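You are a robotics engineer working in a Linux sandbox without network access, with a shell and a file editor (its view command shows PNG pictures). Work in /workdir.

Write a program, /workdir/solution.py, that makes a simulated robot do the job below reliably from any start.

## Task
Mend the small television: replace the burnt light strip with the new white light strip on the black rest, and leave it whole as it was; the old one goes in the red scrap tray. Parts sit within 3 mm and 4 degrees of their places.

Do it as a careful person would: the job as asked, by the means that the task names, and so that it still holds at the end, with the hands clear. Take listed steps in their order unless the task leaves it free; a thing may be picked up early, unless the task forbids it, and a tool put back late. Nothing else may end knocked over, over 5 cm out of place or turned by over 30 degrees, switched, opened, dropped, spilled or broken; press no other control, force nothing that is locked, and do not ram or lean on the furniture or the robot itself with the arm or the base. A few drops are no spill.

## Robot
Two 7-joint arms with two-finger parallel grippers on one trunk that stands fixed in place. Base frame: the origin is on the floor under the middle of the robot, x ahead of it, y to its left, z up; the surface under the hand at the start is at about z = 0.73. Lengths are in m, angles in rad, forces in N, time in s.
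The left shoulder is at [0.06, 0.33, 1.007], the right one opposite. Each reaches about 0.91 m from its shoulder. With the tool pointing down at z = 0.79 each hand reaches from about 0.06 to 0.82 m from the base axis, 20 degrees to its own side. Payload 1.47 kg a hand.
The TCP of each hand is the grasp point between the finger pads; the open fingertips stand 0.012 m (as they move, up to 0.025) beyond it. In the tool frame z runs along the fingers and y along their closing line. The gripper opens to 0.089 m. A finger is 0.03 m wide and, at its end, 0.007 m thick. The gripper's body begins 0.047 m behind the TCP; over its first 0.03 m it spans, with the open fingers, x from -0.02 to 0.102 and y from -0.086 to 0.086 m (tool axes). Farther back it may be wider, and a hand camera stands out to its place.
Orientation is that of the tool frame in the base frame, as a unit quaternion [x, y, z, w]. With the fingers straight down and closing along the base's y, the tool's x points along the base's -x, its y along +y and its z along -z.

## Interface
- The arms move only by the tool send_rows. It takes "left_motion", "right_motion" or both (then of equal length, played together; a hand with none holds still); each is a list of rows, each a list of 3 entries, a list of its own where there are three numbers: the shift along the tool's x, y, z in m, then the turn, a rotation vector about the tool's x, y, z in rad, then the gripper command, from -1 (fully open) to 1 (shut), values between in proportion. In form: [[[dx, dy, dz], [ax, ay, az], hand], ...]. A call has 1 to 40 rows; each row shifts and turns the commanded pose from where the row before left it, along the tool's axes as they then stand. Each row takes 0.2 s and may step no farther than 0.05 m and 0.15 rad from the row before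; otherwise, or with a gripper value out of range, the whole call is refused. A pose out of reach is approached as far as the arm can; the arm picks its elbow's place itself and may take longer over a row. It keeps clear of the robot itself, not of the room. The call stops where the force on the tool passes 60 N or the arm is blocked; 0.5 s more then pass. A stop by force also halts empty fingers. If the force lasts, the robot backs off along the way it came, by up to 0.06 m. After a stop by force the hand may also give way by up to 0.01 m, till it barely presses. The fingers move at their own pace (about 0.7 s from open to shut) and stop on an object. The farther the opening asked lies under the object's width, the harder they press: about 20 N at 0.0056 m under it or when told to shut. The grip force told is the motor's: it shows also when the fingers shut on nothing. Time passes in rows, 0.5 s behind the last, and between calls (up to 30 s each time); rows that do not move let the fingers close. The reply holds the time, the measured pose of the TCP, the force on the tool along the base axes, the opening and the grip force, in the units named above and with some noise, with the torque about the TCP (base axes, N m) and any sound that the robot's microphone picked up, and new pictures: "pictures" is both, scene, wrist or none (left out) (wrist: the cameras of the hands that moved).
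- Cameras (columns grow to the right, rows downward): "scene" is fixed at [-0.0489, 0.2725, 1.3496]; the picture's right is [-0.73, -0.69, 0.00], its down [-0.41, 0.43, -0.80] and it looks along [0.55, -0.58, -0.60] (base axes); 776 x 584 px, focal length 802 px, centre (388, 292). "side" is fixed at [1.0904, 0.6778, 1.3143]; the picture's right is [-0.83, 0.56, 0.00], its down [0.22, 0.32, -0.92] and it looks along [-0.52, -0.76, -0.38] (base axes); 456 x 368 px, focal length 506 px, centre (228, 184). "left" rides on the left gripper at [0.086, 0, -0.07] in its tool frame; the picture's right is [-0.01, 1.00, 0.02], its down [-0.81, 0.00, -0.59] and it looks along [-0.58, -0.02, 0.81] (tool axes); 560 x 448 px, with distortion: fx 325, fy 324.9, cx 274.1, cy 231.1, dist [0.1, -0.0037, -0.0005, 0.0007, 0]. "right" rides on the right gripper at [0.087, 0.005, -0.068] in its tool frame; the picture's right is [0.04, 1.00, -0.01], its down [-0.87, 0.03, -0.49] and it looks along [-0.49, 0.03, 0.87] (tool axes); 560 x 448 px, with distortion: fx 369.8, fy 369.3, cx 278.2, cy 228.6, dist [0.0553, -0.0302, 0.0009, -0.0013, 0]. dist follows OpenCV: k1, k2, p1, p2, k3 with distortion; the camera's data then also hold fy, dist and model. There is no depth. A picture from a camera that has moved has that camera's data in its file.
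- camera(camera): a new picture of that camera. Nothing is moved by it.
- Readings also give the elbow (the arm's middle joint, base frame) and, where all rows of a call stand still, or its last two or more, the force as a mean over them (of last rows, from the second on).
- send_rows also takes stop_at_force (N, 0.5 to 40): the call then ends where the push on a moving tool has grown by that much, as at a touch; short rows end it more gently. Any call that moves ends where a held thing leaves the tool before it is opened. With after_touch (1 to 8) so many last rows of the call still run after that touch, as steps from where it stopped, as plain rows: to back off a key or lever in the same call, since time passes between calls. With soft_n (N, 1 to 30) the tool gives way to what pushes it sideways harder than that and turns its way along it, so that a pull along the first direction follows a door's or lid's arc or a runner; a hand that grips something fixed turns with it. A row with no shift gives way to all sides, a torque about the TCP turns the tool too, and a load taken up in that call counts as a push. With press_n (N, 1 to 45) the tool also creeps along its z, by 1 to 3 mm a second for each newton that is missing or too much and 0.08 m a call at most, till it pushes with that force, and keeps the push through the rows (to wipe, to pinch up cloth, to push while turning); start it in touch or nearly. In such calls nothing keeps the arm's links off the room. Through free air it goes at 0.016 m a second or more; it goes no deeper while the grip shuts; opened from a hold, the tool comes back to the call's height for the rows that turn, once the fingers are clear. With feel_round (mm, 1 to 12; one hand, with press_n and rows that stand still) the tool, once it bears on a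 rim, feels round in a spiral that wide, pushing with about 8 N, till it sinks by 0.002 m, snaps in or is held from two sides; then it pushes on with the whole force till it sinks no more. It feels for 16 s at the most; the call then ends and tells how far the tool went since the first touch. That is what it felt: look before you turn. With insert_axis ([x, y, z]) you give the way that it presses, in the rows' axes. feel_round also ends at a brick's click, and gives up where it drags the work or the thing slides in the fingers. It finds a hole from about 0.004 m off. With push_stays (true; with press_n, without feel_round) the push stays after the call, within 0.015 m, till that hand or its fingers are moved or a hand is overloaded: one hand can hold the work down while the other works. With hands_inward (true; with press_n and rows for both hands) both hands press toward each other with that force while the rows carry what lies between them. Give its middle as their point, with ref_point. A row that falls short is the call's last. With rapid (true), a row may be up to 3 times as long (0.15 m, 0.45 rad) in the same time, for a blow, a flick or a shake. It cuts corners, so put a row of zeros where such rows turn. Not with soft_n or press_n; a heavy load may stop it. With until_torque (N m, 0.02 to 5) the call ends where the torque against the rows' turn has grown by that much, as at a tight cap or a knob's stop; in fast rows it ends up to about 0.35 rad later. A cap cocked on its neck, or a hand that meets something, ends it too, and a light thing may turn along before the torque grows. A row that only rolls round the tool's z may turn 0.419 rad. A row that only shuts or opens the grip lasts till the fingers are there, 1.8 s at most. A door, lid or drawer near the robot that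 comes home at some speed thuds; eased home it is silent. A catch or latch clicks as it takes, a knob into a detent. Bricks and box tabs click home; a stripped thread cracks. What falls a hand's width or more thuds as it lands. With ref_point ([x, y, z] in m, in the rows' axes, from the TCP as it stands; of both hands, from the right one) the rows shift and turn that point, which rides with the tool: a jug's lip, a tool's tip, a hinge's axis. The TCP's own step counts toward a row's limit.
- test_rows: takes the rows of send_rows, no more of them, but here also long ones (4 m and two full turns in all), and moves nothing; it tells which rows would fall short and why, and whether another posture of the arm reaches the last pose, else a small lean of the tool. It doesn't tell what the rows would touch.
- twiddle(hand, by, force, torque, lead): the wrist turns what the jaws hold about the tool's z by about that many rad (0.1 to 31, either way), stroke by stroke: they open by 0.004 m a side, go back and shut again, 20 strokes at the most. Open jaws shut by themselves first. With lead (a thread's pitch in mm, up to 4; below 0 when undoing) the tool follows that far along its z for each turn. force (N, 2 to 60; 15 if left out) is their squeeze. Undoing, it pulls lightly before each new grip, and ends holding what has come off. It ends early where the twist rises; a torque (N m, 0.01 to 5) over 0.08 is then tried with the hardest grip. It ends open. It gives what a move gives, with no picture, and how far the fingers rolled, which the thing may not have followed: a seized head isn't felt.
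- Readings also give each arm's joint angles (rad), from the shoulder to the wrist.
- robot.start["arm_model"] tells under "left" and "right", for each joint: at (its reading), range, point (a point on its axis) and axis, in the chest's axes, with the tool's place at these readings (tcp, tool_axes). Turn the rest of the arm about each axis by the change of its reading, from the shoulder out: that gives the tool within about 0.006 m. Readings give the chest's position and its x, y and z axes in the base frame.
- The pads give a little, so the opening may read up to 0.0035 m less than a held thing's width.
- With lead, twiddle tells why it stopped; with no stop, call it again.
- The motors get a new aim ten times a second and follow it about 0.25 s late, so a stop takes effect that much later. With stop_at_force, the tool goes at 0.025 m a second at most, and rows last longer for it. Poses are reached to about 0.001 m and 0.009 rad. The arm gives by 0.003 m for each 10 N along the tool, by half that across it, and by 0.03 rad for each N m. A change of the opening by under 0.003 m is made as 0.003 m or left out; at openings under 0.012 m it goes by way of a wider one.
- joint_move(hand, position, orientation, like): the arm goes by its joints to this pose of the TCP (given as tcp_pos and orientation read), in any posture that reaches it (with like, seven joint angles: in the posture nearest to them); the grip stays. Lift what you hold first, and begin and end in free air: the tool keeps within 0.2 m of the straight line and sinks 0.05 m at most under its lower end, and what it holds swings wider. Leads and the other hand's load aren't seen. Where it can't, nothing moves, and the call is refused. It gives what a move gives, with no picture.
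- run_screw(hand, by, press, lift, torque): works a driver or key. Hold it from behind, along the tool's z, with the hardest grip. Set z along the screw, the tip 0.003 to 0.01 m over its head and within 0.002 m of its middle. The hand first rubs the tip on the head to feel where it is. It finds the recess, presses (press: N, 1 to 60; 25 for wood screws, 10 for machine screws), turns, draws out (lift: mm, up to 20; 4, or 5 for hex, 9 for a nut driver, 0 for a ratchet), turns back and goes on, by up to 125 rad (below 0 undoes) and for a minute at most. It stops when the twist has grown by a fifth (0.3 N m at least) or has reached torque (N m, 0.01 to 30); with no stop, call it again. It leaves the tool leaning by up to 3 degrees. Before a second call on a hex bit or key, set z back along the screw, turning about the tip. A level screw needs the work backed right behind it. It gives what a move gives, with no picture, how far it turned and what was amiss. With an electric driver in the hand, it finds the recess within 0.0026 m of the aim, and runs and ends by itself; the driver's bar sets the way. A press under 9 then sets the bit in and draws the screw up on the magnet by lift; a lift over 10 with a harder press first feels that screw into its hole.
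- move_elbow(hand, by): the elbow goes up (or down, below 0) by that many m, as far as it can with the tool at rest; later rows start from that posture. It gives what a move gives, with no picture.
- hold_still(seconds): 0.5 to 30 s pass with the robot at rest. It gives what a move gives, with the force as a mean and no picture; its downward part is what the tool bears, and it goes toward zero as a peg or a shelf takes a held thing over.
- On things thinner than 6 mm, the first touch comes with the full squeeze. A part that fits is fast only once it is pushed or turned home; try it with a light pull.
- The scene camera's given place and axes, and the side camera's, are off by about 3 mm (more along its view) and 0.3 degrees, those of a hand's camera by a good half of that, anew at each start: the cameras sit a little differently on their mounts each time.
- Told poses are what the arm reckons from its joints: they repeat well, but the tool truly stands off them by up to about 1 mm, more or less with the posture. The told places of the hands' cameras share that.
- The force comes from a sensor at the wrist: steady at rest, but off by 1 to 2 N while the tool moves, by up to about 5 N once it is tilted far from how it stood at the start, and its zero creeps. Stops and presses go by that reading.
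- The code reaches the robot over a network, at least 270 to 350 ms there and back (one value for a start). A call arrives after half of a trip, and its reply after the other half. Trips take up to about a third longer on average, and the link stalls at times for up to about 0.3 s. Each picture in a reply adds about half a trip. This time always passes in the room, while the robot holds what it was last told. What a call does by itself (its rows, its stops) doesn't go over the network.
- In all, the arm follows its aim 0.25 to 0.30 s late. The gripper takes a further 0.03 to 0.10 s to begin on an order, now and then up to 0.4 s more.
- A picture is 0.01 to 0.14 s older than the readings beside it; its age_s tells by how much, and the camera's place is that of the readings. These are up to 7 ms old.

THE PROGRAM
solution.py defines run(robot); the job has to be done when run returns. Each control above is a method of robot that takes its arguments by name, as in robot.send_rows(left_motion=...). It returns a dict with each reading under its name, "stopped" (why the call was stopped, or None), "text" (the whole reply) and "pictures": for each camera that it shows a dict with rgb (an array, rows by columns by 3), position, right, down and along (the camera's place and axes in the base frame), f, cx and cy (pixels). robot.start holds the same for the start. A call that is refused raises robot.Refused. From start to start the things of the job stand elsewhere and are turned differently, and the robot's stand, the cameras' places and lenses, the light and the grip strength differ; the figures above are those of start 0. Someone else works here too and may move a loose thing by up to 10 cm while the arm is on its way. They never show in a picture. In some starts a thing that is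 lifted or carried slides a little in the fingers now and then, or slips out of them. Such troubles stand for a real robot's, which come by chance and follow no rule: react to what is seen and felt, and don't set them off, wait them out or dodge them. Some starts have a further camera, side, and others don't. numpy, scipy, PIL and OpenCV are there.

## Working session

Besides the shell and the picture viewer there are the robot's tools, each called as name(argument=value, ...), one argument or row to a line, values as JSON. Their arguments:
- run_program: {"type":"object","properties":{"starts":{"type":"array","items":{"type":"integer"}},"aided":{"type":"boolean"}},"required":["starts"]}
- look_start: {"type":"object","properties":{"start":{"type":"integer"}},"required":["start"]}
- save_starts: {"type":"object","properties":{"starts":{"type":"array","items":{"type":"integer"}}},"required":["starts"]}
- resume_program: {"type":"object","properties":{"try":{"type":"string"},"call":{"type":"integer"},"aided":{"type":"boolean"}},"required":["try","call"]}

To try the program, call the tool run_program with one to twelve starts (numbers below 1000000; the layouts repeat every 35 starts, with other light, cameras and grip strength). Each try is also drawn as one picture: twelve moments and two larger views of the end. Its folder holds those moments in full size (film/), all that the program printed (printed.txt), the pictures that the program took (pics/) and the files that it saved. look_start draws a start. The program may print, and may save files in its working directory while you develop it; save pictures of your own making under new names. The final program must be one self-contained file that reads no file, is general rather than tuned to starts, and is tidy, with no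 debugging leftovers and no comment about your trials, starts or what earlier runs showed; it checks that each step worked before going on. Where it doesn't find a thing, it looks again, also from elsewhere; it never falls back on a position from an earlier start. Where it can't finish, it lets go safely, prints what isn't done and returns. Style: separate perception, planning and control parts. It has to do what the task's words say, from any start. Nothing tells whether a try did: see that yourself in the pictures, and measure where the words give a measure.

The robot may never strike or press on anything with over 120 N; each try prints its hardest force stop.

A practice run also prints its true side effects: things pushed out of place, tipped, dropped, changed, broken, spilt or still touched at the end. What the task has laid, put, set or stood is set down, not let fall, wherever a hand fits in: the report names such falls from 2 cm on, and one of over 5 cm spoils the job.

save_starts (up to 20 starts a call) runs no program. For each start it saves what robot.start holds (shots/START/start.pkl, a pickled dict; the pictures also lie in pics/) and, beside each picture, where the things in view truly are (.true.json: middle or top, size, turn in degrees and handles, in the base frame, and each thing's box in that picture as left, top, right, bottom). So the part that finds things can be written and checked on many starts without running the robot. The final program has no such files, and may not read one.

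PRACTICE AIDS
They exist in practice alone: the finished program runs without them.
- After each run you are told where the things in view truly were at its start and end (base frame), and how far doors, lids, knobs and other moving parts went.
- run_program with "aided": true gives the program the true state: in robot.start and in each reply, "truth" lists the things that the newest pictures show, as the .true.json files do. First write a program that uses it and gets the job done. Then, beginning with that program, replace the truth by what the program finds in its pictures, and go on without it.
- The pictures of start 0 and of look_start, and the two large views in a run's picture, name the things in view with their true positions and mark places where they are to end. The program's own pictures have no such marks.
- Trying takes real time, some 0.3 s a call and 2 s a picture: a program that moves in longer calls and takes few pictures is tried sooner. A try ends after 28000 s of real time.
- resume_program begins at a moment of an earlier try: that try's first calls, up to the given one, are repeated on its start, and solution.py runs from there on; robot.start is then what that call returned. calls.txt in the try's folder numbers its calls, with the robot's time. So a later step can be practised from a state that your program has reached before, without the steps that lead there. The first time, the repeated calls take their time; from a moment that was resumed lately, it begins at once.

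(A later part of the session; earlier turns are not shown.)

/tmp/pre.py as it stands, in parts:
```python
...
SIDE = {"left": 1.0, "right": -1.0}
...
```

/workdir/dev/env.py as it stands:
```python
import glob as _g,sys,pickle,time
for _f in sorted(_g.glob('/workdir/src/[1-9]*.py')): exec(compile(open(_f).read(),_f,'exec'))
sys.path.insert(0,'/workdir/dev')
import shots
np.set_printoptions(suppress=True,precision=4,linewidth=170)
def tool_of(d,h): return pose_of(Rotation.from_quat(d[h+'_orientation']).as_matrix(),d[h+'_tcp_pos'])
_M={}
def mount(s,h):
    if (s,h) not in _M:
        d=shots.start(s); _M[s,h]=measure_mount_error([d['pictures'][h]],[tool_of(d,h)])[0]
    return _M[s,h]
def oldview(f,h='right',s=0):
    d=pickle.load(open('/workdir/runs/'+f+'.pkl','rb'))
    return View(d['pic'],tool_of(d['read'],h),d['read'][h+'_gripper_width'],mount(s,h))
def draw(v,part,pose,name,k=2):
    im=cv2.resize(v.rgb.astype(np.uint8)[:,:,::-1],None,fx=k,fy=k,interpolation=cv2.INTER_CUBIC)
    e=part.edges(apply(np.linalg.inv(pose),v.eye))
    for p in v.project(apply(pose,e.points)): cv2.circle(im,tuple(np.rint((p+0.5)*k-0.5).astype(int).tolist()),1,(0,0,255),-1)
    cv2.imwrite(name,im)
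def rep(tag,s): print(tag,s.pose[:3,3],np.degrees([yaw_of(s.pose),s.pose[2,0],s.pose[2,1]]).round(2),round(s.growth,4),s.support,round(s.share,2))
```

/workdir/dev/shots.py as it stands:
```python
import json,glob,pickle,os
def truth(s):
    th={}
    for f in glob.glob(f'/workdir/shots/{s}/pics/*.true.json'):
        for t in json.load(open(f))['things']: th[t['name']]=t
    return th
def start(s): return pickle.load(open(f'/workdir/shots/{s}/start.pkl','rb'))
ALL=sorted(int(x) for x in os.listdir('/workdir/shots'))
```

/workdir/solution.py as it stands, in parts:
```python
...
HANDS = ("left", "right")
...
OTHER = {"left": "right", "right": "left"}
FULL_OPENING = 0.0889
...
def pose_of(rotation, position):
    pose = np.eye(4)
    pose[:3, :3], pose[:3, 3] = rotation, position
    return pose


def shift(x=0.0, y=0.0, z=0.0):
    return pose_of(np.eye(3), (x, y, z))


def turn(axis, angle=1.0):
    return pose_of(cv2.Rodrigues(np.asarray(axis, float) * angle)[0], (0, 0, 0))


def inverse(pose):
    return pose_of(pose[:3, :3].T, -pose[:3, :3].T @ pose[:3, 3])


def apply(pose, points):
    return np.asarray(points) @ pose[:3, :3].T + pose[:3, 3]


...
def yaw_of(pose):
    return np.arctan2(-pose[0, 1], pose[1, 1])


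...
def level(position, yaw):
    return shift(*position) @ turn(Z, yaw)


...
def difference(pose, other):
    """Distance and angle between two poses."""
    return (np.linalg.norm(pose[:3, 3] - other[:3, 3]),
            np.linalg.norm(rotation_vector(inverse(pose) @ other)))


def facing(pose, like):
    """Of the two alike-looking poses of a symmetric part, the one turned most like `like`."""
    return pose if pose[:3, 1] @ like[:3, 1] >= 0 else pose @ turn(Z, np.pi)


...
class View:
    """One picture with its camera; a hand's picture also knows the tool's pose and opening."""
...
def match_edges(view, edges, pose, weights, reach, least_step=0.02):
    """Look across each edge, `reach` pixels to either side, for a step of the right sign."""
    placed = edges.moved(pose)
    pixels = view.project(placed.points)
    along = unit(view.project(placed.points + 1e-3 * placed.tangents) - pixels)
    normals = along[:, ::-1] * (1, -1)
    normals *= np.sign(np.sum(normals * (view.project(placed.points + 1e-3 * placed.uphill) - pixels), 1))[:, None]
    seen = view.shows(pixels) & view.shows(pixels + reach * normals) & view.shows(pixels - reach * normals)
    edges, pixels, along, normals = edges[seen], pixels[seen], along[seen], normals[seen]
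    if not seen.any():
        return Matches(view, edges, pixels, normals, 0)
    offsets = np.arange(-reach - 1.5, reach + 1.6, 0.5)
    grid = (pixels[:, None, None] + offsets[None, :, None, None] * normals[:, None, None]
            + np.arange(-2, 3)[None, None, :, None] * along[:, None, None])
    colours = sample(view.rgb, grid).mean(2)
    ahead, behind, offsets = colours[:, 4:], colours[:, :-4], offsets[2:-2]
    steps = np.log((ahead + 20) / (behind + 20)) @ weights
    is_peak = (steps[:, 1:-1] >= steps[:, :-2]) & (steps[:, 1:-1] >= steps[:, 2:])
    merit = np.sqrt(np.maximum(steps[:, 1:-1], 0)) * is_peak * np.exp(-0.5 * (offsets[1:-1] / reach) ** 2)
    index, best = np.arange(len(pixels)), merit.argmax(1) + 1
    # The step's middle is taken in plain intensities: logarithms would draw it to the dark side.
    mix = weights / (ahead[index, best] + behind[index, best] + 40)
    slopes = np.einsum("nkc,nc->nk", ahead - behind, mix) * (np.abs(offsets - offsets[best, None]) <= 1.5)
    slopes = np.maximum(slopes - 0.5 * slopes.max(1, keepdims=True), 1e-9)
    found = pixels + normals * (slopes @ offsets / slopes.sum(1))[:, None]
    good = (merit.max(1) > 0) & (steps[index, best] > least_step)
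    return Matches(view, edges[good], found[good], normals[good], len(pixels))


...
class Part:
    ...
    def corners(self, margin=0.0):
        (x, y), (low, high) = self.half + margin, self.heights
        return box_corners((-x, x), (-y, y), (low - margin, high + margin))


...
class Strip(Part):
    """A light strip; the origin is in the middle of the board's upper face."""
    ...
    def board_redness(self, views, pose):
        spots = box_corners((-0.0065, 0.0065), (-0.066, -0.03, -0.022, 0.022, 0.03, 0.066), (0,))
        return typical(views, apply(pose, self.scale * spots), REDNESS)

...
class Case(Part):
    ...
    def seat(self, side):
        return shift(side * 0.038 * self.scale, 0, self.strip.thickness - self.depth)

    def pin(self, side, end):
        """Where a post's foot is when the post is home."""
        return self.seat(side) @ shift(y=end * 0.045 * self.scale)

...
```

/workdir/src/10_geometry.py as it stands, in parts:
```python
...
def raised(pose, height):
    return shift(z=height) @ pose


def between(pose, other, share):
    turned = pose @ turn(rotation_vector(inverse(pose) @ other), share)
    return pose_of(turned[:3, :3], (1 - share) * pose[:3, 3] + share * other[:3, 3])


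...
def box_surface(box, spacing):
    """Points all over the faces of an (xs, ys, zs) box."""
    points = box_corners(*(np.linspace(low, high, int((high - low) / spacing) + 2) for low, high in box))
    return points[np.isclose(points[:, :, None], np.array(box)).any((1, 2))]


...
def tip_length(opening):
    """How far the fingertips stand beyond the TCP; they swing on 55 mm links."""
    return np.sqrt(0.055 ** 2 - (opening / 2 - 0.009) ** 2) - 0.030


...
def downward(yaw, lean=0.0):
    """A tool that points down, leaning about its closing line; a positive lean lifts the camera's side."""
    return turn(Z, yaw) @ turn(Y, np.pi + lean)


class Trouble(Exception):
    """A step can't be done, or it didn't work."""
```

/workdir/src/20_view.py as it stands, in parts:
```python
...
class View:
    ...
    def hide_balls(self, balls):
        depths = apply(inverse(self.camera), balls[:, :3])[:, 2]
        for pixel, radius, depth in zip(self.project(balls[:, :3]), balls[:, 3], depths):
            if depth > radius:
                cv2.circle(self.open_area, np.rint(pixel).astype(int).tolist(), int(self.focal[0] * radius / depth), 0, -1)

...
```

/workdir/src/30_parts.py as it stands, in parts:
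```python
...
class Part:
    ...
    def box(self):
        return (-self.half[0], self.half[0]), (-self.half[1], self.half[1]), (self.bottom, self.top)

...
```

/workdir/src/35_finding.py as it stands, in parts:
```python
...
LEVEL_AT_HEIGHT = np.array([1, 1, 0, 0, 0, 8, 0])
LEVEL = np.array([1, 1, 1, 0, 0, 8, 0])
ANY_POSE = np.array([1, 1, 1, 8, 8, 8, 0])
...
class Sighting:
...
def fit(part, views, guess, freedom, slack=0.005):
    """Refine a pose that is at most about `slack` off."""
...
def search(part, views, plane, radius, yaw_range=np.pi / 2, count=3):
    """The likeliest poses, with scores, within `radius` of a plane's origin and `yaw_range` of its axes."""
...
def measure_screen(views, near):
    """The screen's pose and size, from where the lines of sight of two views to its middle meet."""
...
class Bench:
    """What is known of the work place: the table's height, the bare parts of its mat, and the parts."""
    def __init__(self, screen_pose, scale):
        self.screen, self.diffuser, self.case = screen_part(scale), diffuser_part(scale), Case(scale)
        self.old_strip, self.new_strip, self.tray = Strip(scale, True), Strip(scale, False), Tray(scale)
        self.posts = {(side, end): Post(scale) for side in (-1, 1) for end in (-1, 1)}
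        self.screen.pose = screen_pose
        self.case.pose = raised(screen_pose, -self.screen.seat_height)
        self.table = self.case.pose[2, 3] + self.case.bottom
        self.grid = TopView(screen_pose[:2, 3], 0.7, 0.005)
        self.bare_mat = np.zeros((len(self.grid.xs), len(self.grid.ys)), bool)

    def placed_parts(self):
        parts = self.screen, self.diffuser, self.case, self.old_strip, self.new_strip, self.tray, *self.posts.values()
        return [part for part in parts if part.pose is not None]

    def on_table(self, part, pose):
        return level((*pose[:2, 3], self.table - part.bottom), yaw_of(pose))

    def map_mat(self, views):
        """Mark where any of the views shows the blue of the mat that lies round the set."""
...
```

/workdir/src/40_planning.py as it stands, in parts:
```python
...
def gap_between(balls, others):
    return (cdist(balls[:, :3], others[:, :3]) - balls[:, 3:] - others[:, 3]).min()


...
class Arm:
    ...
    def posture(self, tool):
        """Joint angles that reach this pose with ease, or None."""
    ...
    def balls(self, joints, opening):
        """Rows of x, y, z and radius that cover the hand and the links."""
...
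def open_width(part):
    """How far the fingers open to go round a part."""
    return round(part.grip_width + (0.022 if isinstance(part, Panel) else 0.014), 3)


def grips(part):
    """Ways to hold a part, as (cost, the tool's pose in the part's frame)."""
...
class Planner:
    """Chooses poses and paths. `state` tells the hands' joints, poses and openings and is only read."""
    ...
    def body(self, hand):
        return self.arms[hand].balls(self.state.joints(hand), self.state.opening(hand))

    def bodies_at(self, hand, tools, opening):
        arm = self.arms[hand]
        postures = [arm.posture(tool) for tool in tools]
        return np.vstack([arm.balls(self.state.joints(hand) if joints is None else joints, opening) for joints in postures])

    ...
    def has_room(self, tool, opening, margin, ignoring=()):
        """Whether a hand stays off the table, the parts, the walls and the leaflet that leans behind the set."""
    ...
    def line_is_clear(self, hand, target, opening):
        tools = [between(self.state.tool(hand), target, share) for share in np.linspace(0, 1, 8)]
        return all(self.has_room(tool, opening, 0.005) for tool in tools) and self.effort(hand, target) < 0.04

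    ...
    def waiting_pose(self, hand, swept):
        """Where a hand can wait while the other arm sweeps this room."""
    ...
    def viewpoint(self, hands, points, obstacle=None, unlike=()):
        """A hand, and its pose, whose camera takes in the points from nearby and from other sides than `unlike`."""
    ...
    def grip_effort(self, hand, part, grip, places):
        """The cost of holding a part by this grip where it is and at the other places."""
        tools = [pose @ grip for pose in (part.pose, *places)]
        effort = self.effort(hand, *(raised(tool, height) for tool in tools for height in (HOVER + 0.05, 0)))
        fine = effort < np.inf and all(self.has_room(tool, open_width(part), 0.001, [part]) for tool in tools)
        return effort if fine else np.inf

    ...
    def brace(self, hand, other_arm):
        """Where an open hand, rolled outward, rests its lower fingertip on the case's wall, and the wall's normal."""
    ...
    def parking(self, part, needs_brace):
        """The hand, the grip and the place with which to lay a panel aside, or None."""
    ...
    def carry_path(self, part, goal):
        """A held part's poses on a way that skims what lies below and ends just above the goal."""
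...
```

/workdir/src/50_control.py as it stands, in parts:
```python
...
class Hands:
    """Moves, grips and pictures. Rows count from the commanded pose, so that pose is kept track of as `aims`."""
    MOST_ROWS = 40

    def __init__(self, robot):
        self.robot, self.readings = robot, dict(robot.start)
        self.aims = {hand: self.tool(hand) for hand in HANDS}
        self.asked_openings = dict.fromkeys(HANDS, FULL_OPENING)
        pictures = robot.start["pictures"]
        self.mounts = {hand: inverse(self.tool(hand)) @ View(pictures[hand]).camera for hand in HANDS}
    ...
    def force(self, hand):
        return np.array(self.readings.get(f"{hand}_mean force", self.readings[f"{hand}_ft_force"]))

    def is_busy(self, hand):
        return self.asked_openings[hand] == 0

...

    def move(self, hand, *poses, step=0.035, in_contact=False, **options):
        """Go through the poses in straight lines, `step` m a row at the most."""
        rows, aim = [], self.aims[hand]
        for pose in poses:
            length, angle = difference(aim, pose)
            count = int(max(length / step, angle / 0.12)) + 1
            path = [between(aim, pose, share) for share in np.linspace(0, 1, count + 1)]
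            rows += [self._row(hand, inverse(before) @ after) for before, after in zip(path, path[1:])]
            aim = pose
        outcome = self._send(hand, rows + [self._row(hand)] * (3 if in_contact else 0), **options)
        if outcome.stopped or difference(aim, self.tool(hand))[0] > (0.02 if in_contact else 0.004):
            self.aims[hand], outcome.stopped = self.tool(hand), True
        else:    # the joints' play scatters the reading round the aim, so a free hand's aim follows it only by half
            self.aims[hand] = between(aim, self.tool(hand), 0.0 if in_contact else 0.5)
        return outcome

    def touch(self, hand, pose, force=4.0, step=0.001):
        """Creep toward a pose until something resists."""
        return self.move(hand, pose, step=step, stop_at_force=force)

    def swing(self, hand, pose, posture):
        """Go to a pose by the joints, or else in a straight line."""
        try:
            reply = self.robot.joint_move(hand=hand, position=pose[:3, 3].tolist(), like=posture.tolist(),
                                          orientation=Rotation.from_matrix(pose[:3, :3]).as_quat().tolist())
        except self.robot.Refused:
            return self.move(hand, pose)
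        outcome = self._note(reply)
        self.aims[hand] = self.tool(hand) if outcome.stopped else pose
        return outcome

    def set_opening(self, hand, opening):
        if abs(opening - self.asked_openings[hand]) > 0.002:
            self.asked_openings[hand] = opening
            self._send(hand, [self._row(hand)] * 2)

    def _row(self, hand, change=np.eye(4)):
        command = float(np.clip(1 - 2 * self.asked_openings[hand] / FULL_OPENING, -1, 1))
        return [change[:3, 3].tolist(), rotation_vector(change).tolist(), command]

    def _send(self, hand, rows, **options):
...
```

```bash
cd /workdir && python - <<'E'
s=open('src/50_control.py').read()
a=s.index('    def move(self'); b=s.index('    def swing(')
s=s[:a]+'''    def move(self, hand, *poses, step=0.035, in_contact=False, **options):
        """Go through the poses in straight lines, `step` m a row at the most."""
        path = [self.aims[hand]]
        for pose in poses:
            length, angle = difference(path[-1], pose)
            shares = np.linspace(0, 1, int(max(length / step, angle / 0.12)) + 2)[1:]
            path += [between(path[-1], pose, share) for share in shares]
        rows = [self._row(hand, inverse(before) @ after) for before, after in zip(path, path[1:])]
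        outcome = self._send(hand, rows + [self._row(hand)] * (3 if in_contact else 0), **options)
        outcome.stopped |= difference(path[-1], self.tool(hand))[0] > (0.02 if in_contact else 0.005)
        # The joints' play scatters the readings round the aim, so a free hand's aim follows them only by half.
        self.aims[hand] = between(path[-1], self.tool(hand), 1.0 if outcome.stopped else 0.0 if in_contact else 0.5)
        return outcome

    def touch(self, hand, pose, force=4.0, step=0.0015):
        """Creep toward a pose until something resists with this force."""
        start = self.aims[hand]
        outcome = self.move(hand, pose, step=step, stop_at_force=force)
        if outcome.stopped:
            way, gone = pose[:3, 3] - start[:3, 3], self.tool(hand)[:3, 3] - start[:3, 3]
            self.aims[hand] = between(start, pose, gone @ way / (way @ way))
        return outcome

'''+s[b:]
open('src/50_control.py','w').write(s)
s=open('src/35_finding.py').read()
s=s.replace('''        self.table = self.case.pose''','''        self.in_set = [self.case, self.screen]    # the parts that move when the case moves
        self.table = self.case.pose''')
s=s.replace('''    def on_table(self''','''    def note(self, part, pose):
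        """Record where a part was seen. The case, or a panel on it, also tells where the rest of the set is."""
        if part in self.in_set and isinstance(part, Hollow):
            change = pose @ inverse(part.pose)
            for other in self.in_set:
                other.pose = change @ other.pose
        part.pose = pose

    def put_in_set(self, part, place):
        part.pose = self.case.pose @ place
        if part not in self.in_set:
            self.in_set.append(part)

    def take_from_set(self, part):
        if part in self.in_set:
            self.in_set.remove(part)

    def on_table(self''')
open('src/35_finding.py','w').write(s)
E
cat > src/60_skills.py <<'E'

# =============================================================================
# Skills: each joins perception, planning and control, and raises Trouble if it didn't work
# =============================================================================

@dataclass
class Hold:
    hand: str
    part: Part
    grip: np.ndarray    # the tool's pose in the part's frame


def required(result, complaint):
    if result is None:
        raise Trouble(complaint)
    return result


class Worker:
    def __init__(self, robot):
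        self.hands = Hands(robot)
        self.planner = Planner(robot.start, self.hands)
        self.bench = self.hold = None

    def use(self, bench, views):
        self.bench = bench
        bench.map_mat(views)
        self.planner.use(bench)

    # --- Going places ---

    def go(self, hand, *poses, step=0.035):
        if self.hands.move(hand, *poses, step=step).stopped:
            raise Trouble(f"the {hand} hand was stopped on its way")

    def travel(self, hand, target, opening=None, clear_way=True):
        """Bring an empty hand to a pose, over the parts and past the other arm."""
        opening = opening or self.hands.asked_openings[hand]
        widest, start = max(opening, self.hands.opening(hand)), self.hands.aims[hand]
        if self.planner.line_is_clear(hand, target, widest):
            route, swept = None, self.planner.bodies_at(hand, [between(start, target, 0.5), target], widest)
        else:
            stays = self.hands.is_busy(OTHER[hand]) or not clear_way
            route = self.planner.route(hand, target, widest, self.planner.body(OTHER[hand]) if stays else None)
            swept = required(route, f"the {hand} hand has no free way").swept
        if clear_way:
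            self.clear_way(hand, swept)
        if route and difference(start, route.leave)[0] > 0.005:
            self.go(hand, route.leave)
        self.hands.set_opening(hand, opening)
        if route and self.hands.swing(hand, route.arrive, route.posture).stopped:
            raise Trouble(f"the {hand} hand was stopped on its way")
        if max(difference(self.hands.aims[hand], target)) > 0.004:
            self.go(hand, target)

    def clear_way(self, hand, swept):
        """Have the other hand, if it is idle, leave the room that this one is about to sweep."""
        other = OTHER[hand]
        if not self.hands.is_busy(other) and gap_between(swept, self.planner.body(other)) < ARM_GAP:
            pose = required(self.planner.waiting_pose(other, swept), f"the {other} hand can't make way")
            self.travel(other, pose, clear_way=False)

    # --- Looking ---

    def look(self, camera):
        view = self.hands.look(camera)
        for hand in HANDS:
            if hand != camera:
                view.hide_balls(self.planner.body(hand))
        return view

    def view_of(self, points, hands=HANDS, unlike=()):
        """A picture of these points by an empty hand."""
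        busy = [hand for hand in HANDS if self.hands.is_busy(hand)]
        obstacle = self.planner.body(busy[0]) if busy else None
        choice = self.planner.viewpoint([hand for hand in hands if hand not in busy], points, obstacle, unlike)
        hand, tool = required(choice, "no camera can get a view")
        self.travel(hand, tool)
        return self.look(hand)

    def freedom(self, part):
        if isinstance(part, (Post, Tray)):
            return LEVEL_AT_HEIGHT
        return LEVEL if part in self.bench.in_set else ANY_POSE

    def track(self, part, view):
        """Refine a part's pose if the view shows it about where it is thought to be."""
        sighting = best_sighting(part, [view], [part.pose], self.freedom(part), slack=0.006)
        if sighting:
            self.bench.note(part, sighting.pose)
        return sighting is not None

    def scan(self, part, views, near, radius, least_share=0.6):
        """Search pictures for a part within a radius, at the heights where it may lie."""
        heights = [near[2, 3]]
        if part not in self.bench.in_set and part is not self.bench.tray:
            lying = self.bench.table - part.bottom
            heights += [height for height in (lying + 0.005, lying + 0.03) if abs(height - near[2, 3]) > 0.01]
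        guesses = [pose for height in heights
                   for _, pose in search(part, views, level((*near[:2, 3], height), yaw_of(near)), radius)]
        sighting = best_sighting(part, views, guesses, self.freedom(part), 0.008, least_share)
        return sighting and facing(sighting.pose, near)

    def locate(self, part):
        """Find a part anew: round its last place from two sides, then all over the mat."""
        last = self.bench.on_table(part, self.bench.case.pose) if part.pose is None else part.pose
        round_set = [self.bench.on_table(part, self.bench.case.pose @ shift(x, y))
                     for x, y in ((-0.17, 0), (-0.15, -0.25), (-0.15, 0.25), (0.03, -0.28), (0.03, 0.3))]
        eyes = []
        for place in [last, last] + round_set:
            view = self.view_of(part.corners(place, margin=0.07), unlike=eyes[-1:])
            eyes.append(view.eye)
            pose = self.scan(part, [view], pose_of(last[:3, :3], (*place[:2, 3], last[2, 3])), 0.2, least_share=0.45)
            if pose is not None:
                view = self.view_of(part.corners(pose, margin=0.02))
                pose = self.scan(part, [view], pose, 0.06)
            if pose is not None:
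                return self.bench.note(part, pose)
        raise Trouble(f"the {part.name} is nowhere to be seen")

    # --- Handling parts ---

    def pick(self, part, choose):
        """Grip a part after a last look from just above. `choose` gives the hand, the grip and whatever else."""
        for _ in range(4):
            choice = required(choose(), f"no hand can take the {part.name}")
            (hand, grip), planned = choice[:2], part.pose
            self.travel(hand, raised(planned @ grip, HOVER), open_width(part))
            view = self.look(hand)
            base = self.bench.case if part in self.bench.in_set and not isinstance(part, Panel) else None
            if base and not self.track(base, view):
                self.locate(base)
            elif not self.track(part, view):
                self.locate(part)
            elif difference(planned, part.pose)[0] < 0.01:
                self.close_on(hand, part, grip)
                return choice
        raise Trouble(f"the {part.name} doesn't stay where it was seen")

    def close_on(self, hand, part, grip):
        target = part.pose @ grip
        self.go(hand, raised(target, 0.018))
        feeling = 0.004 if isinstance(part, Panel) else 0.0    # a panel's low frame needs the fingers right on its sheet
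        if self.hands.touch(hand, raised(target, -feeling)).stopped:
            if self.hands.tool(hand)[2, 3] > target[2, 3] + 0.003:
                raise Trouble(f"something keeps the fingers from the {part.name}")
            self.go(hand, raised(self.hands.aims[hand], 0.0015))
        self.hands.set_opening(hand, 0.0)
        self.hold = Hold(hand, part, grip)
        self.check_hold()

    def check_hold(self):
        hand, part, grip = vars(self.hold).values()
        part.pose = self.hands.aims[hand] @ inverse(grip)
        if not -0.004 < self.hands.opening(hand) - part.grip_width < 0.005:
            self.hold = None
            raise Trouble(f"the {part.name} isn't between the fingers")

    def pull_off(self):
        """Pull the held part out of its catch; if it holds on, ease it back and return False."""
        hand = self.hold.hand
        start = self.hands.aims[hand]
        outcome = self.hands.move(hand, raised(start, 0.008), step=0.001, in_contact=True)
        if "pop" in outcome.sound or self.hands.force(hand)[2] > -4.5:
            self.check_hold()
            self.bench.take_from_set(self.hold.part)
            return True
        self.hands.move(hand, start, step=0.002, in_contact=True)
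        return False

    def pull_off_braced(self):
        """Pull the held part out of its catch while the other hand steadies the case."""
        helper = OTHER[self.hold.hand]
        tool, outward = required(self.planner.brace(helper, self.planner.body(self.hold.hand)), "no hand can hold the case")
        near = shift(*0.006 * outward) @ tool
        self.travel(helper, near @ shift(z=-0.05), FULL_OPENING)
        try:
            self.go(helper, near, step=0.015)
            self.hands.touch(helper, shift(*-0.006 * outward) @ tool, force=3.0, step=0.0006)
            for _ in range(3):
                self.hands.move(helper, shift(*-0.0007 * outward) @ self.hands.aims[helper], in_contact=True)
                if self.pull_off():
                    return
            raise Trouble(f"the {self.hold.part.name} doesn't come off")
        finally:
            self.hands.move(helper, near, near @ shift(z=-0.05), step=0.015)

    def move_held(self, *poses, step=0.025):
        """Move the held part through these poses."""
        hand, part, grip = vars(self.hold).values()
        self.bench.take_from_set(part)
        stopped = self.hands.move(hand, *(pose @ grip for pose in poses), step=step).stopped
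        self.check_hold()
        if stopped:
            raise Trouble(f"the {part.name} was stopped on its way")

    def carry(self, goal):
        """Bring the held part to just above a place."""
        hand, part, grip = vars(self.hold).values()
        path = self.planner.carry_path(part, goal)
        stations = path[::3] + path[-1:]
        load = np.vstack([apply(pose, box_surface(part.box(), 0.05)) for pose in stations])
        arm = self.planner.bodies_at(hand, [pose @ grip for pose in stations], open_width(part))
        self.clear_way(hand, np.vstack([arm, np.insert(load, 3, 0.03, axis=1)]))
        self.move_held(raised(part.pose, 0.004), raised(part.pose, 0.01), *path)

    def lower(self, goal, creep=0.012):
        """Lower the held part until it bears, and tell how far above the goal that is."""
        hand, part, grip = vars(self.hold).values()
        if part.pose[2, 3] > goal[2, 3] + creep + 0.003:
            self.move_held(raised(goal, creep), step=0.012)
        self.hands.touch(hand, raised(goal @ grip, -0.005))
        self.check_hold()
        return part.pose[2, 3] - goal[2, 3]

    def release(self):
        hand, part, _ = vars(self.hold).values()
        self.hold = None
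        self.hands.set_opening(hand, open_width(part))
        self.go(hand, raised(self.hands.aims[hand], 0.02), raised(self.hands.aims[hand], HOVER))
        return hand

E
cat > src/70_job.py <<'E'

# =============================================================================
# The job
# =============================================================================

class Repair(Worker):
    def __init__(self, robot):
        super().__init__(robot)
        self.first_views = [View(picture, self.hands.tool(name), FULL_OPENING, self.hands.mount_errors[name])
                            if name in HANDS else View(picture) for name, picture in robot.start["pictures"].items()]
        self.side = None

    def steps(self):
        return [("find the television", self.find_set),
                ("find the new strip and the scrap tray", self.find_loose_parts),
                ("take off the screen", self.take_off_screen),
                ("take off the diffuser", self.take_off_diffuser),
                ("tell which strip is burnt", self.find_burnt_strip),
                ("pull the first post", functools.partial(self.pull_post, 1)),
                ("pull the second post", functools.partial(self.pull_post, -1)),
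                ("put the burnt strip in the scrap tray", self.scrap_old_strip),
                ("fit the new strip", self.fit_new_strip),
                ("press on the first post", functools.partial(self.refit_post, 1)),
                ("press on the second post", functools.partial(self.refit_post, -1)),
                ]

    def find_set(self):
        sightings = [spot_screen(view, shift(0.55, 0, 0.79), 0.6) for view in self.first_views]
        rough = required(max(filter(None, sightings), key=lambda s: s.support * s.share, default=None), "no screen")
        self.use(Bench(rough.pose, rough.growth), self.first_views)
        views = []
        for hand in HANDS:
            views.append(self.view_of(self.bench.screen.corners(margin=0.03), [hand], [view.eye for view in views]))
        exact = required(measure_screen(views, rough.pose), "the screen doesn't show from nearby")
        self.first_views += views
        self.use(Bench(exact.pose, exact.growth), self.first_views)

    def find_loose_parts(self):
        for part, rest_height in ((self.bench.new_strip, 0.012), (self.bench.tray, 0.0)):
            near = raised(self.bench.on_table(part, self.bench.case.pose @ shift(-0.1)), rest_height)
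            for views in ([view for view in self.first_views if view.tool is not None], self.first_views[:1]):
                if part.pose is None:
                    part.pose = self.scan(part, views, near, 0.4)
            if part.pose is None:
                self.locate(part)

    def take_off_screen(self):
        screen = self.bench.screen
        attached = screen in self.bench.in_set
        _, _, place = self.pick(screen, lambda: self.planner.parking(screen, attached))
        if attached:
            self.pull_off_braced()
            self.bench.put_in_set(self.bench.diffuser, shift(z=self.bench.diffuser.seat_height))
        self.set_down(place)

    def take_off_diffuser(self):
        diffuser = self.bench.diffuser
        place = raised(self.bench.screen.pose, -diffuser.bottom)
        self.pick(diffuser, lambda: self.planner.grip(diffuser, place))
        self.set_down(place)

    def set_down(self, place):
        part = self.hold.part
        self.carry(place)
        if self.lower(place) > 0.006:
            raise Trouble(f"something lies where the {part.name} is to go")
        part.pose = place
        return self.release()

    def find_burnt_strip(self):
        bench, case = self.bench, self.bench.case
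        view = self.view_of(case.corners(margin=0.005))
        if not self.track(case, view):
            self.locate(case)
            raise Trouble("the case has been moved")
        redness = {side: bench.old_strip.board_redness([view], case.pose @ case.seat(side)) for side in (-1, 1)}
        self.side = max(redness, key=redness.get)
        if not redness[self.side] > redness[-self.side] + 0.1:
            raise Trouble("both strips look alike")
        bench.put_in_set(bench.old_strip, case.seat(self.side))
        for (side, end), post in bench.posts.items():
            bench.put_in_set(post, case.pin(side, end))

    def pull_post(self, end):
        case, post = self.bench.case, self.bench.posts[self.side, end]
        lane = shift(0, end * 0.08 * case.scale, -case.depth)
        self.pick(post, lambda: self.planner.grip(post, case.pose @ lane))
        if post in self.bench.in_set and not self.pull_off():
            self.pull_off_braced()
        self.move_held(*(raised(case.pose @ place, 0.011) for place in (case.pin(self.side, end), raised(lane, 0.002))), step=0.012)
        self.lower(case.pose @ lane, creep=0.004)
        self.release()
        self.bench.put_in_set(post, lane)

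    def scrap_old_strip(self):
        strip, tray = self.bench.old_strip, self.bench.tray
        if not self.track(tray, self.view_of(tray.corners(margin=0.02))):
            self.locate(tray)
        place = facing(raised(tray.pose, -tray.depth - strip.bottom), strip.pose)
        self.pick(strip, lambda: self.planner.grip(strip, place))
        self.bench.case.filled_seats = (-self.side,)
        self.set_down(place)

    def fit_new_strip(self):
        strip, case = self.bench.new_strip, self.bench.case
        strip.pose = facing(strip.pose, case.pose)
        hand, _ = self.pick(strip, lambda: self.planner.grip(strip, case.pose @ case.seat(self.side)))
        self.carry(case.pose @ case.seat(self.side))
        strip.outline_shows = False
        for height in (0.014, 0.010):
            view = self.look(hand)
            if not self.track(case, view) or not self.track(strip, view):
                raise Trouble("not seen")
            self.hold.grip = inverse(strip.pose) @ view.tool
            self.move_held(raised(case.pose @ case.seat(self.side), height), step=0.01)
        print("short", self.lower(case.pose @ case.seat(self.side)))
        self.release()
        view = self.look(hand)
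        self.track(case, view), self.track(strip, view)
        print("seated", difference(strip.pose, case.pose @ case.seat(self.side)))
        self.bench.put_in_set(strip, case.seat(self.side))

    def refit_post(self, end):
        case, post = self.bench.case, self.bench.posts[self.side, end]
        hand, _ = self.pick(post, lambda: self.planner.grip(post, case.pose @ case.pin(self.side, end)))
        goal = case.pose @ case.pin(self.side, end)
        self.move_held(raised(post.pose, 0.013), raised(goal, 0.011), step=0.012)
        self.look(hand)
        print("short", self.lower(goal))
        for _ in range(10):
            outcome = self.hands.move(hand, raised(self.hands.aims[hand], -0.001), in_contact=True)
            print(self.hands.tool(hand)[2, 3] - (goal @ self.hold.grip)[2, 3], self.hands.force(hand), outcome)
            if outcome.sound:
                break
        self.release()
        self.bench.put_in_set(post, case.pin(self.side, end))
        self.look(hand)


def run(robot):
    repair = Repair(robot)
    for name, step in repair.steps():
        step()
E
cat > dev/tail.py <<'E'


# ----------------------------------------------------------------- development only
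import pickle as _pk, time as _time, traceback as _tb
np.set_printoptions(suppress=True, precision=4, linewidth=200)
class _Log:
    def __init__(s, robot, n=0):
        s._r = robot; s.start = robot.start; s.Refused = robot.Refused; s.n = n; s.truth = []; s.t = 0
    def __getattr__(s, name):
        f = getattr(s._r, name)
        def call(**kw):
            try: rep = f(**kw)
            except s.Refused as e:
                print('   REFUSED', name, e); raise
            s.n += 1
            if rep.get('truth') and name == 'camera': s.truth = rep['truth']
            if name != 'camera':
                h = kw.get('hand') or ('left' if 'left_motion' in kw else 'right'); s.t = rep['time_s']
                extra = [l[:150] for l in rep['text'].split('\n') if not l.startswith(('left_', 'right_', 'chest', 'time_s')) and 'joints allow' not in l]
                extra = [('touch' if 'changed by as much' in l else l) for l in extra]
                print('  %d %s %s%s t%.0f p%s F%s w%.4f q3=%.2f q7=%.2f %s' % (s.n, name[:5], h[0], len(kw.get(h + '_motion', [])) or '', rep['time_s'], rep[h + '_tcp_pos'],
                      rep.get(h + '_mean force', rep[h + '_ft_force']), rep[h + '_gripper_width'], rep[h + '_joint angles'][2], rep[h + '_joint angles'][6], extra or ''))
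            return rep
        return call
class _P(_pk.Pickler):
    def persistent_id(s, o):
        if isinstance(o, _Log): return 'robot'
        if isinstance(o, type) and globals().get(o.__name__) is o and o.__module__ == __name__: return o.__name__
class _U(_pk.Unpickler):
    def persistent_load(s, k): return _L if k == 'robot' else globals()[k]
View.__getstate__ = lambda s: {**s.__dict__, 'rgb': s.rgb.astype(np.uint8), '_channels': {}}
def _setstate(s, d): s.__dict__.update(d); s.rgb = s.rgb.astype(np.float32)
View.__setstate__ = _setstate
def _dump(o, name):
    with open(name, 'wb') as f: _P(f).dump(o)
_look = Worker.look
def _look2(s, camera):
    v = _look(s, camera); v.n = _L.n; print('  %d look %s' % (_L.n, camera))
    b = s.bench
    _dump(dict(view=v, truth=_L.truth, parts=b.placed_parts() if b else []), 'v%03d.pkl' % _L.n); return v
Worker.look = _look2
_TRUE = {'screen': 'silver-framed screen', 'diffuser': 'white diffuser panel', 'case': 'small television case', 'burnt strip': 'burnt light strip',
         'new strip': 'white light strip', 'post': 'blue support post', 'scrap tray': 'red scrap tray'}
_best = best_sighting
def best_sighting(part, views, guesses, freedom, slack=0.005, least_share=0.6):
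    s = _best(part, views, guesses, freedom, slack, least_share); ok = s is not None
    if not ok and guesses: s = max((fit(part, views, g, freedom, slack) for g in guesses), key=lambda s: s.support * s.share)
    if s:
        mid = apply(s.pose, (0, 0, (part.top + part.bottom) / 2)); err = ''
        ts = [t for t in _L.truth if t['name'] == _TRUE[part.name]]
        if ts:
            t = min(ts, key=lambda t: np.linalg.norm(mid - t['centre']))
            err = 'ERR %s %.1f' % (((mid - t['centre']) * 1000).round(1), (np.degrees(yaw_of(s.pose)) - t['yaw']) % 180 - 90)
        print('     %s %s %s %s size %.4f n%d %.2f moved %s %s' % ('saw' if ok else 'MISSED', part.name, s.pose[:3, 3], np.degrees([yaw_of(s.pose), s.pose[2, 0], s.pose[2, 1]]).round(1),
              s.growth * part.scale, s.support, s.share, ((s.pose[:3, 3] - guesses[0][:3, 3]) * 1000).round(1), err))
    return s if ok else None
_run, _steps, _Repair = run, Repair.steps, Repair
def run(robot):
    global _L
    _L = _Log(robot, RESUME[2] if RESUME else 0)
    def steps(s):
        def wrap(i, name, step):
            def go():
                print('== step %d %s: call %d t%.0f cpu %.0f' % (i, name, _L.n, _L.t, _time.process_time()))
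                if i: _dump(s, 'state%d_%d.pkl' % (i, _L.n))
                if i == STOP: raise SystemExit
                try: step()
                except Trouble as e:
                    print('TROUBLE', name, '->', e); raise
            return name, go
        return [wrap(i, *x) for i, x in enumerate(_steps(s))][RESUME[1] if RESUME else 0:]
    Repair.steps = steps
    if RESUME:
        old = _U(open('/workdir/runs/%s/state%d_%d.pkl' % RESUME, 'rb')).load()
        Repair.__init__ = lambda s, robot: s.__dict__.update(old.__dict__)
    try: _run(_L)
    except SystemExit: pass
    print('END call %d t%.0f cpu %.0f' % (_L.n, _L.t, _time.process_time()))
E
cat > build.py <<'E'
"""build.py [final] | [resume RUN STEP [CALL]] [stop STEP] [extra FILE]"""
import sys,glob,re
a=sys.argv[1:]
s='\n\n\n'.join(open(f).read().strip('\n') for f in sorted(glob.glob('/workdir/src/*.py')))+'\n'
if 'final' not in a:
    res=None
    if 'resume' in a:
        i=a.index('resume'); run,step=a[i+1],int(a[i+2])
        call=int(a[i+3]) if len(a)>i+3 and a[i+3].isdigit() else min(int(re.findall(r'_(\d+)\.pkl',f)[0]) for f in glob.glob(f'/workdir/runs/{run}/state{step}_*.pkl'))
        res=(run,step,call); print(res)
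    if 'extra' in a: s+=open(a[a.index('extra')+1]).read()
    s+=f"\nRESUME={res}\nSTOP={int(a[a.index('stop')+1]) if 'stop' in a else None}\n"+open('/workdir/dev/tail.py').read()
open('/workdir/solution.py','w').write(s)
E
cat > dev/plan.py <<'E'
exec(open('/workdir/dev/env.py').read())
class Fake:
    """kinematic robot, perfect perception"""
    class Refused(Exception): pass
    def __init__(s,n):
        s.start=shots.start(n); s.r=dict(s.start); s.arms={h:Arm(s.start,h) for h in HANDS}; s.t=0; s.n=0; s.log=[]
    def set(s,h,T,w=None):
        s.r[h+'_tcp_pos']=T[:3,3].tolist(); s.r[h+'_orientation']=Rotation.from_matrix(T[:3,:3]).as_quat().tolist()
        q=s.arms[h].posture(T)
        if q is not None: s.r[h+'_joint angles']=q.tolist()
        elif s.n>4: s.log.append('unreach')
        if w is not None: s.r[h+'_gripper_width']=w
        g=gap_between(*[s.arms[k].balls(np.array(s.r[k+'_joint angles']),s.r[k+'_gripper_width']) for k in HANDS])
        if g<0: s.log.append('gap %.3f'%g)
        s.n+=1
        return {**s.r,'stopped':None,'heard':'pop'}
    def send_rows(s,**kw):
        h='left' if 'left_motion' in kw else 'right'; T=tool_of(s.r,h)
        for d,a,g in kw[h+'_motion']:
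            assert np.linalg.norm(d)<=0.05 and np.linalg.norm(a)<=0.15; T=T@shift(*d)@turn(a); s.t+=0.2
        s.t+=0.9
        return s.set(h,T,(1-g)/2*FULL_OPENING if g<1 else 0.0125)
    def joint_move(s,hand,position,orientation,like):
        s.t+=3; s.log.append('j'+hand[0]); return s.set(hand,pose_of(Rotation.from_quat(orientation).as_matrix(),position))
    def camera(s,camera):
        s.n+=1; s.log.append('c'+camera[0]); p=dict(s.start['pictures'][camera])
        if camera in HANDS:
            C=tool_of(s.r,camera)@inverse(tool_of(s.start,camera))@View(p).camera
            p.update(right=C[:3,0],down=C[:3,1],along=C[:3,2],position=C[:3,3])
        return {'pictures':{camera:p}}
def trial(n,side,jit=0,verbose=False):
    global spot_screen,measure_screen
    rng=np.random.default_rng(n*7+side+1+int(jit*1000))
    th=shots.truth(n); t=th['silver-framed screen']; S=t['size'][0]/0.2654
    P=level((*t['centre'][:2],t['foot_top_z'][1]),np.radians(t['yaw']+90))
    spot_screen=measure_screen=lambda *a:Sighting(P,S,100,1)
    f=Fake(n); R=Repair(f)
    def scan(part,*a,**k):
        t=th['red scrap tray' if isinstance(part,Tray) else 'white light strip']
        return facing(level((*t['centre'][:2],t['centre'][2]-(part.top+part.bottom)/2),np.radians(t['yaw']+90)),P)
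    R.scan=scan; R.track=lambda *a,**k:True
    Strip.board_redness=lambda s,v,pose: float(side*(inverse(R.bench.case.pose)@pose)[0,3]>0)
    close=R.close_on
    def close2(hand,part,grip):
        f.log.append('[%s %d/%d]'%(hand[0].upper(),np.degrees(yaw_of(grip)).round(),np.degrees(np.arcsin(grip[2,0])).round())); close(hand,part,grip)
    R.close_on=close2
    out=[]; t0=time.process_time()
    import io,contextlib
    for name,step in R.steps():
        try:
            with contextlib.redirect_stdout(io.StringIO()): step()
        except Trouble as e: f.log.append('TROUBLE %s: %s'%(name,e)); break
        if name=='take off the screen':
            q=inverse(R.bench.case.pose)@R.bench.screen.pose; f.log.append('park(%.2f %.2f %d)'%(*q[:2,3],np.degrees(yaw_of(q))))
        f.log.append('|')
    print(n,side,'n%d t%d cpu%d'%(f.n,f.t,time.process_time()-t0),' '.join(x for x in f.log if verbose or x[0] not in 'c|'),flush=True)
    return R
if __name__=='__main__':
    for n in ([int(x) for x in sys.argv[1:]] or range(35)): trial(n,1)
E
time python dev/plan.py 0 9 32
```

```text
0 1 n11 t19 cpu3 jl jl jr jr [R -90/0] TROUBLE take off the screen: no hand can hold the case
9 1 n116 t214 cpu6 jl jl jr jl [L -90/0] jr gap -0.003 gap -0.003 jr park(0.04 0.28 -85) jl [L -90/0] jl [L -90/0] [L -90/-16] jr [L -90/-8] jl [L -90/-8] [L -90/0] [L -90/-16]
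32 1 n6 t12 cpu2 jr jl jl jr TROUBLE take off the screen: no hand can take the screen
real	0m13.648s
user	0m13.058s
sys	0m0.576s
```

```bash
cd /workdir && cat > dev/t.py <<'E'
import sys; sys.argv=['x']; __name__='x'
exec(open('/workdir/dev/plan.py').read())
R=trial(32,1); P=R.planner; B=R.bench; part=B.screen; case=B.case
for hand,(c,g) in itertools.product(HANDS,grips(part)):
    print(hand,c,np.degrees(yaw_of(g)),P.grip_effort(hand,part,g,[]))
g=list(grips(part))[1][1]; other=P.bodies_at('right',[part.pose@g],0.035); hand='left'
walls = [(-X, (-case.half[0], SIDE[hand] * share * case.half[1])) for share in (0.85, 1.0)]
walls += [(SIDE[hand] * Y, (share * case.half[0], SIDE[hand] * case.half[1])) for share in (-0.9,)]
for (outward, spot), finger, roll in itertools.product(walls, (-1, 1), np.radians([38, 45, 52])):
    yaw = np.arctan2(outward[1], outward[0]) - finger * np.pi / 2
    tool = (case.pose @ shift(*spot, 0.5 * case.bottom) @ turn(np.cross(Z, outward), roll) @ downward(yaw) @ shift(0, -finger * FULL_OPENING / 2, -tip_length(FULL_OPENING)))
    near=shift(*0.006*case.pose[:3,:3]@outward)@tool
    print(outward,np.round(spot,3),finger,round(roll,2),P.arms[hand].posture(tool),P.has_room(near,FULL_OPENING,0.003),round(gap_between(P.bodies_at(hand,[near],FULL_OPENING),other),3),P.route(hand,near@shift(z=-0.05),FULL_OPENING) is not None)
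E
python dev/t.py
```

```text
32 1 n6 t12 cpu2 jr jl jl jr TROUBLE take off the screen: no hand can take the screen
left 0.0 -90.0 inf
left 0.0 90.0 inf
left 0.3 -90.0 inf
left 0.3 90.0 inf
right 0.0 -90.0 0.05196896266362666
right 0.0 90.0 0.0990843293895665
right 0.3 -90.0 0.06956327141768182
right 0.3 90.0 0.11667633679095134
[-1. -0. -0.] [-0.079  0.108] -1 0.66 None True 0.331 True
[-1. -0. -0.] [-0.079  0.108] -1 0.79 None True 0.331 True
[-1. -0. -0.] [-0.079  0.108] -1 0.91 None True 0.331 False
[-1. -0. -0.] [-0.079  0.108] 1 0.66 None True 0.331 True
[-1. -0. -0.] [-0.079  0.108] 1 0.79 None True 0.331 True
[-1. -0. -0.] [-0.079  0.108] 1 0.91 None True 0.331 False
[-1. -0. -0.] [-0.079  0.127] -1 0.66 None True 0.331 True
[-1. -0. -0.] [-0.079  0.127] -1 0.79 None True 0.331 False
[-1. -0. -0.] [-0.079  0.127] -1 0.91 None True 0.331 False
[-1. -0. -0.] [-0.079  0.127] 1 0.66 None True 0.331 True
[-1. -0. -0.] [-0.079  0.127] 1 0.79 None True 0.331 False
[-1. -0. -0.] [-0.079  0.127] 1 0.91 None True 0.331 False
[0. 1. 0.] [-0.071  0.127] -1 0.66 None True 0.331 False
[0. 1. 0.] [-0.071  0.127] -1 0.79 None True 0.331 False
[0. 1. 0.] [-0.071  0.127] -1 0.91 None True 0.331 False
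[0. 1. 0.] [-0.071  0.127] 1 0.66 None True 0.331 False
[0. 1. 0.] [-0.071  0.127] 1 0.79 None True 0.331 False
[0. 1. 0.] [-0.071  0.127] 1 0.91 None True 0.331 False
```

```bash
cd /workdir && sed -i 's/^R=trial(32,1)/Arm.EASY_RANGE[5,0]=-0.5; R=trial(32,1)/' dev/t.py && python dev/t.py
```

```text
32 1 n63 t124 cpu6 jr jl jl jr jr [R -90/0] jl unreach unreach jl park(-0.06 0.26 -68) [R -90/0] jr jr [R 90/0] [R 90/0] TROUBLE put the burnt strip in the scrap tray: the right hand can't make way
left 0.0 -90.0 inf
left 0.0 90.0 inf
left 0.3 -90.0 inf
left 0.3 90.0 inf
right 0.0 -90.0 inf
right 0.0 90.0 inf
right 0.3 -90.0 inf
right 0.3 90.0 inf
[-1. -0. -0.] [-0.079  0.108] -1 0.66 None True 0.304 True
[-1. -0. -0.] [-0.079  0.108] -1 0.79 None True 0.304 True
[-1. -0. -0.] [-0.079  0.108] -1 0.91 [ 0.8236  1.3336  0.      0.8008 -0.6954  0.1333  2.3287] True 0.048 True
[-1. -0. -0.] [-0.079  0.108] 1 0.66 None True 0.304 True
[-1. -0. -0.] [-0.079  0.108] 1 0.79 None True 0.304 True
[-1. -0. -0.] [-0.079  0.108] 1 0.91 [ 0.8235  1.3336  0.      0.8008 -0.6955  0.1333 -0.8129] True 0.038 True
[-1. -0. -0.] [-0.079  0.127] -1 0.66 None False 0.304 True
[-1. -0. -0.] [-0.079  0.127] -1 0.79 None False 0.304 True
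[-1. -0. -0.] [-0.079  0.127] -1 0.91 [ 0.7968  1.3163  0.      0.8384 -0.6717  0.1034  2.2901] False 0.066 True
[-1. -0. -0.] [-0.079  0.127] 1 0.66 None False 0.304 True
[-1. -0. -0.] [-0.079  0.127] 1 0.79 None False 0.304 True
[-1. -0. -0.] [-0.079  0.127] 1 0.91 [ 0.7968  1.3162  0.      0.8385 -0.6717  0.1033 -0.8514] False 0.044 True
[0. 1. 0.] [-0.071  0.127] -1 0.66 None False 0.304 False
[0. 1. 0.] [-0.071  0.127] -1 0.79 None False 0.304 False
[0. 1. 0.] [-0.071  0.127] -1 0.91 None False 0.304 False
[0. 1. 0.] [-0.071  0.127] 1 0.66 None False 0.304 False
[0. 1. 0.] [-0.071  0.127] 1 0.79 None False 0.304 False
[0. 1. 0.] [-0.071  0.127] 1 0.91 None False 0.304 False
```

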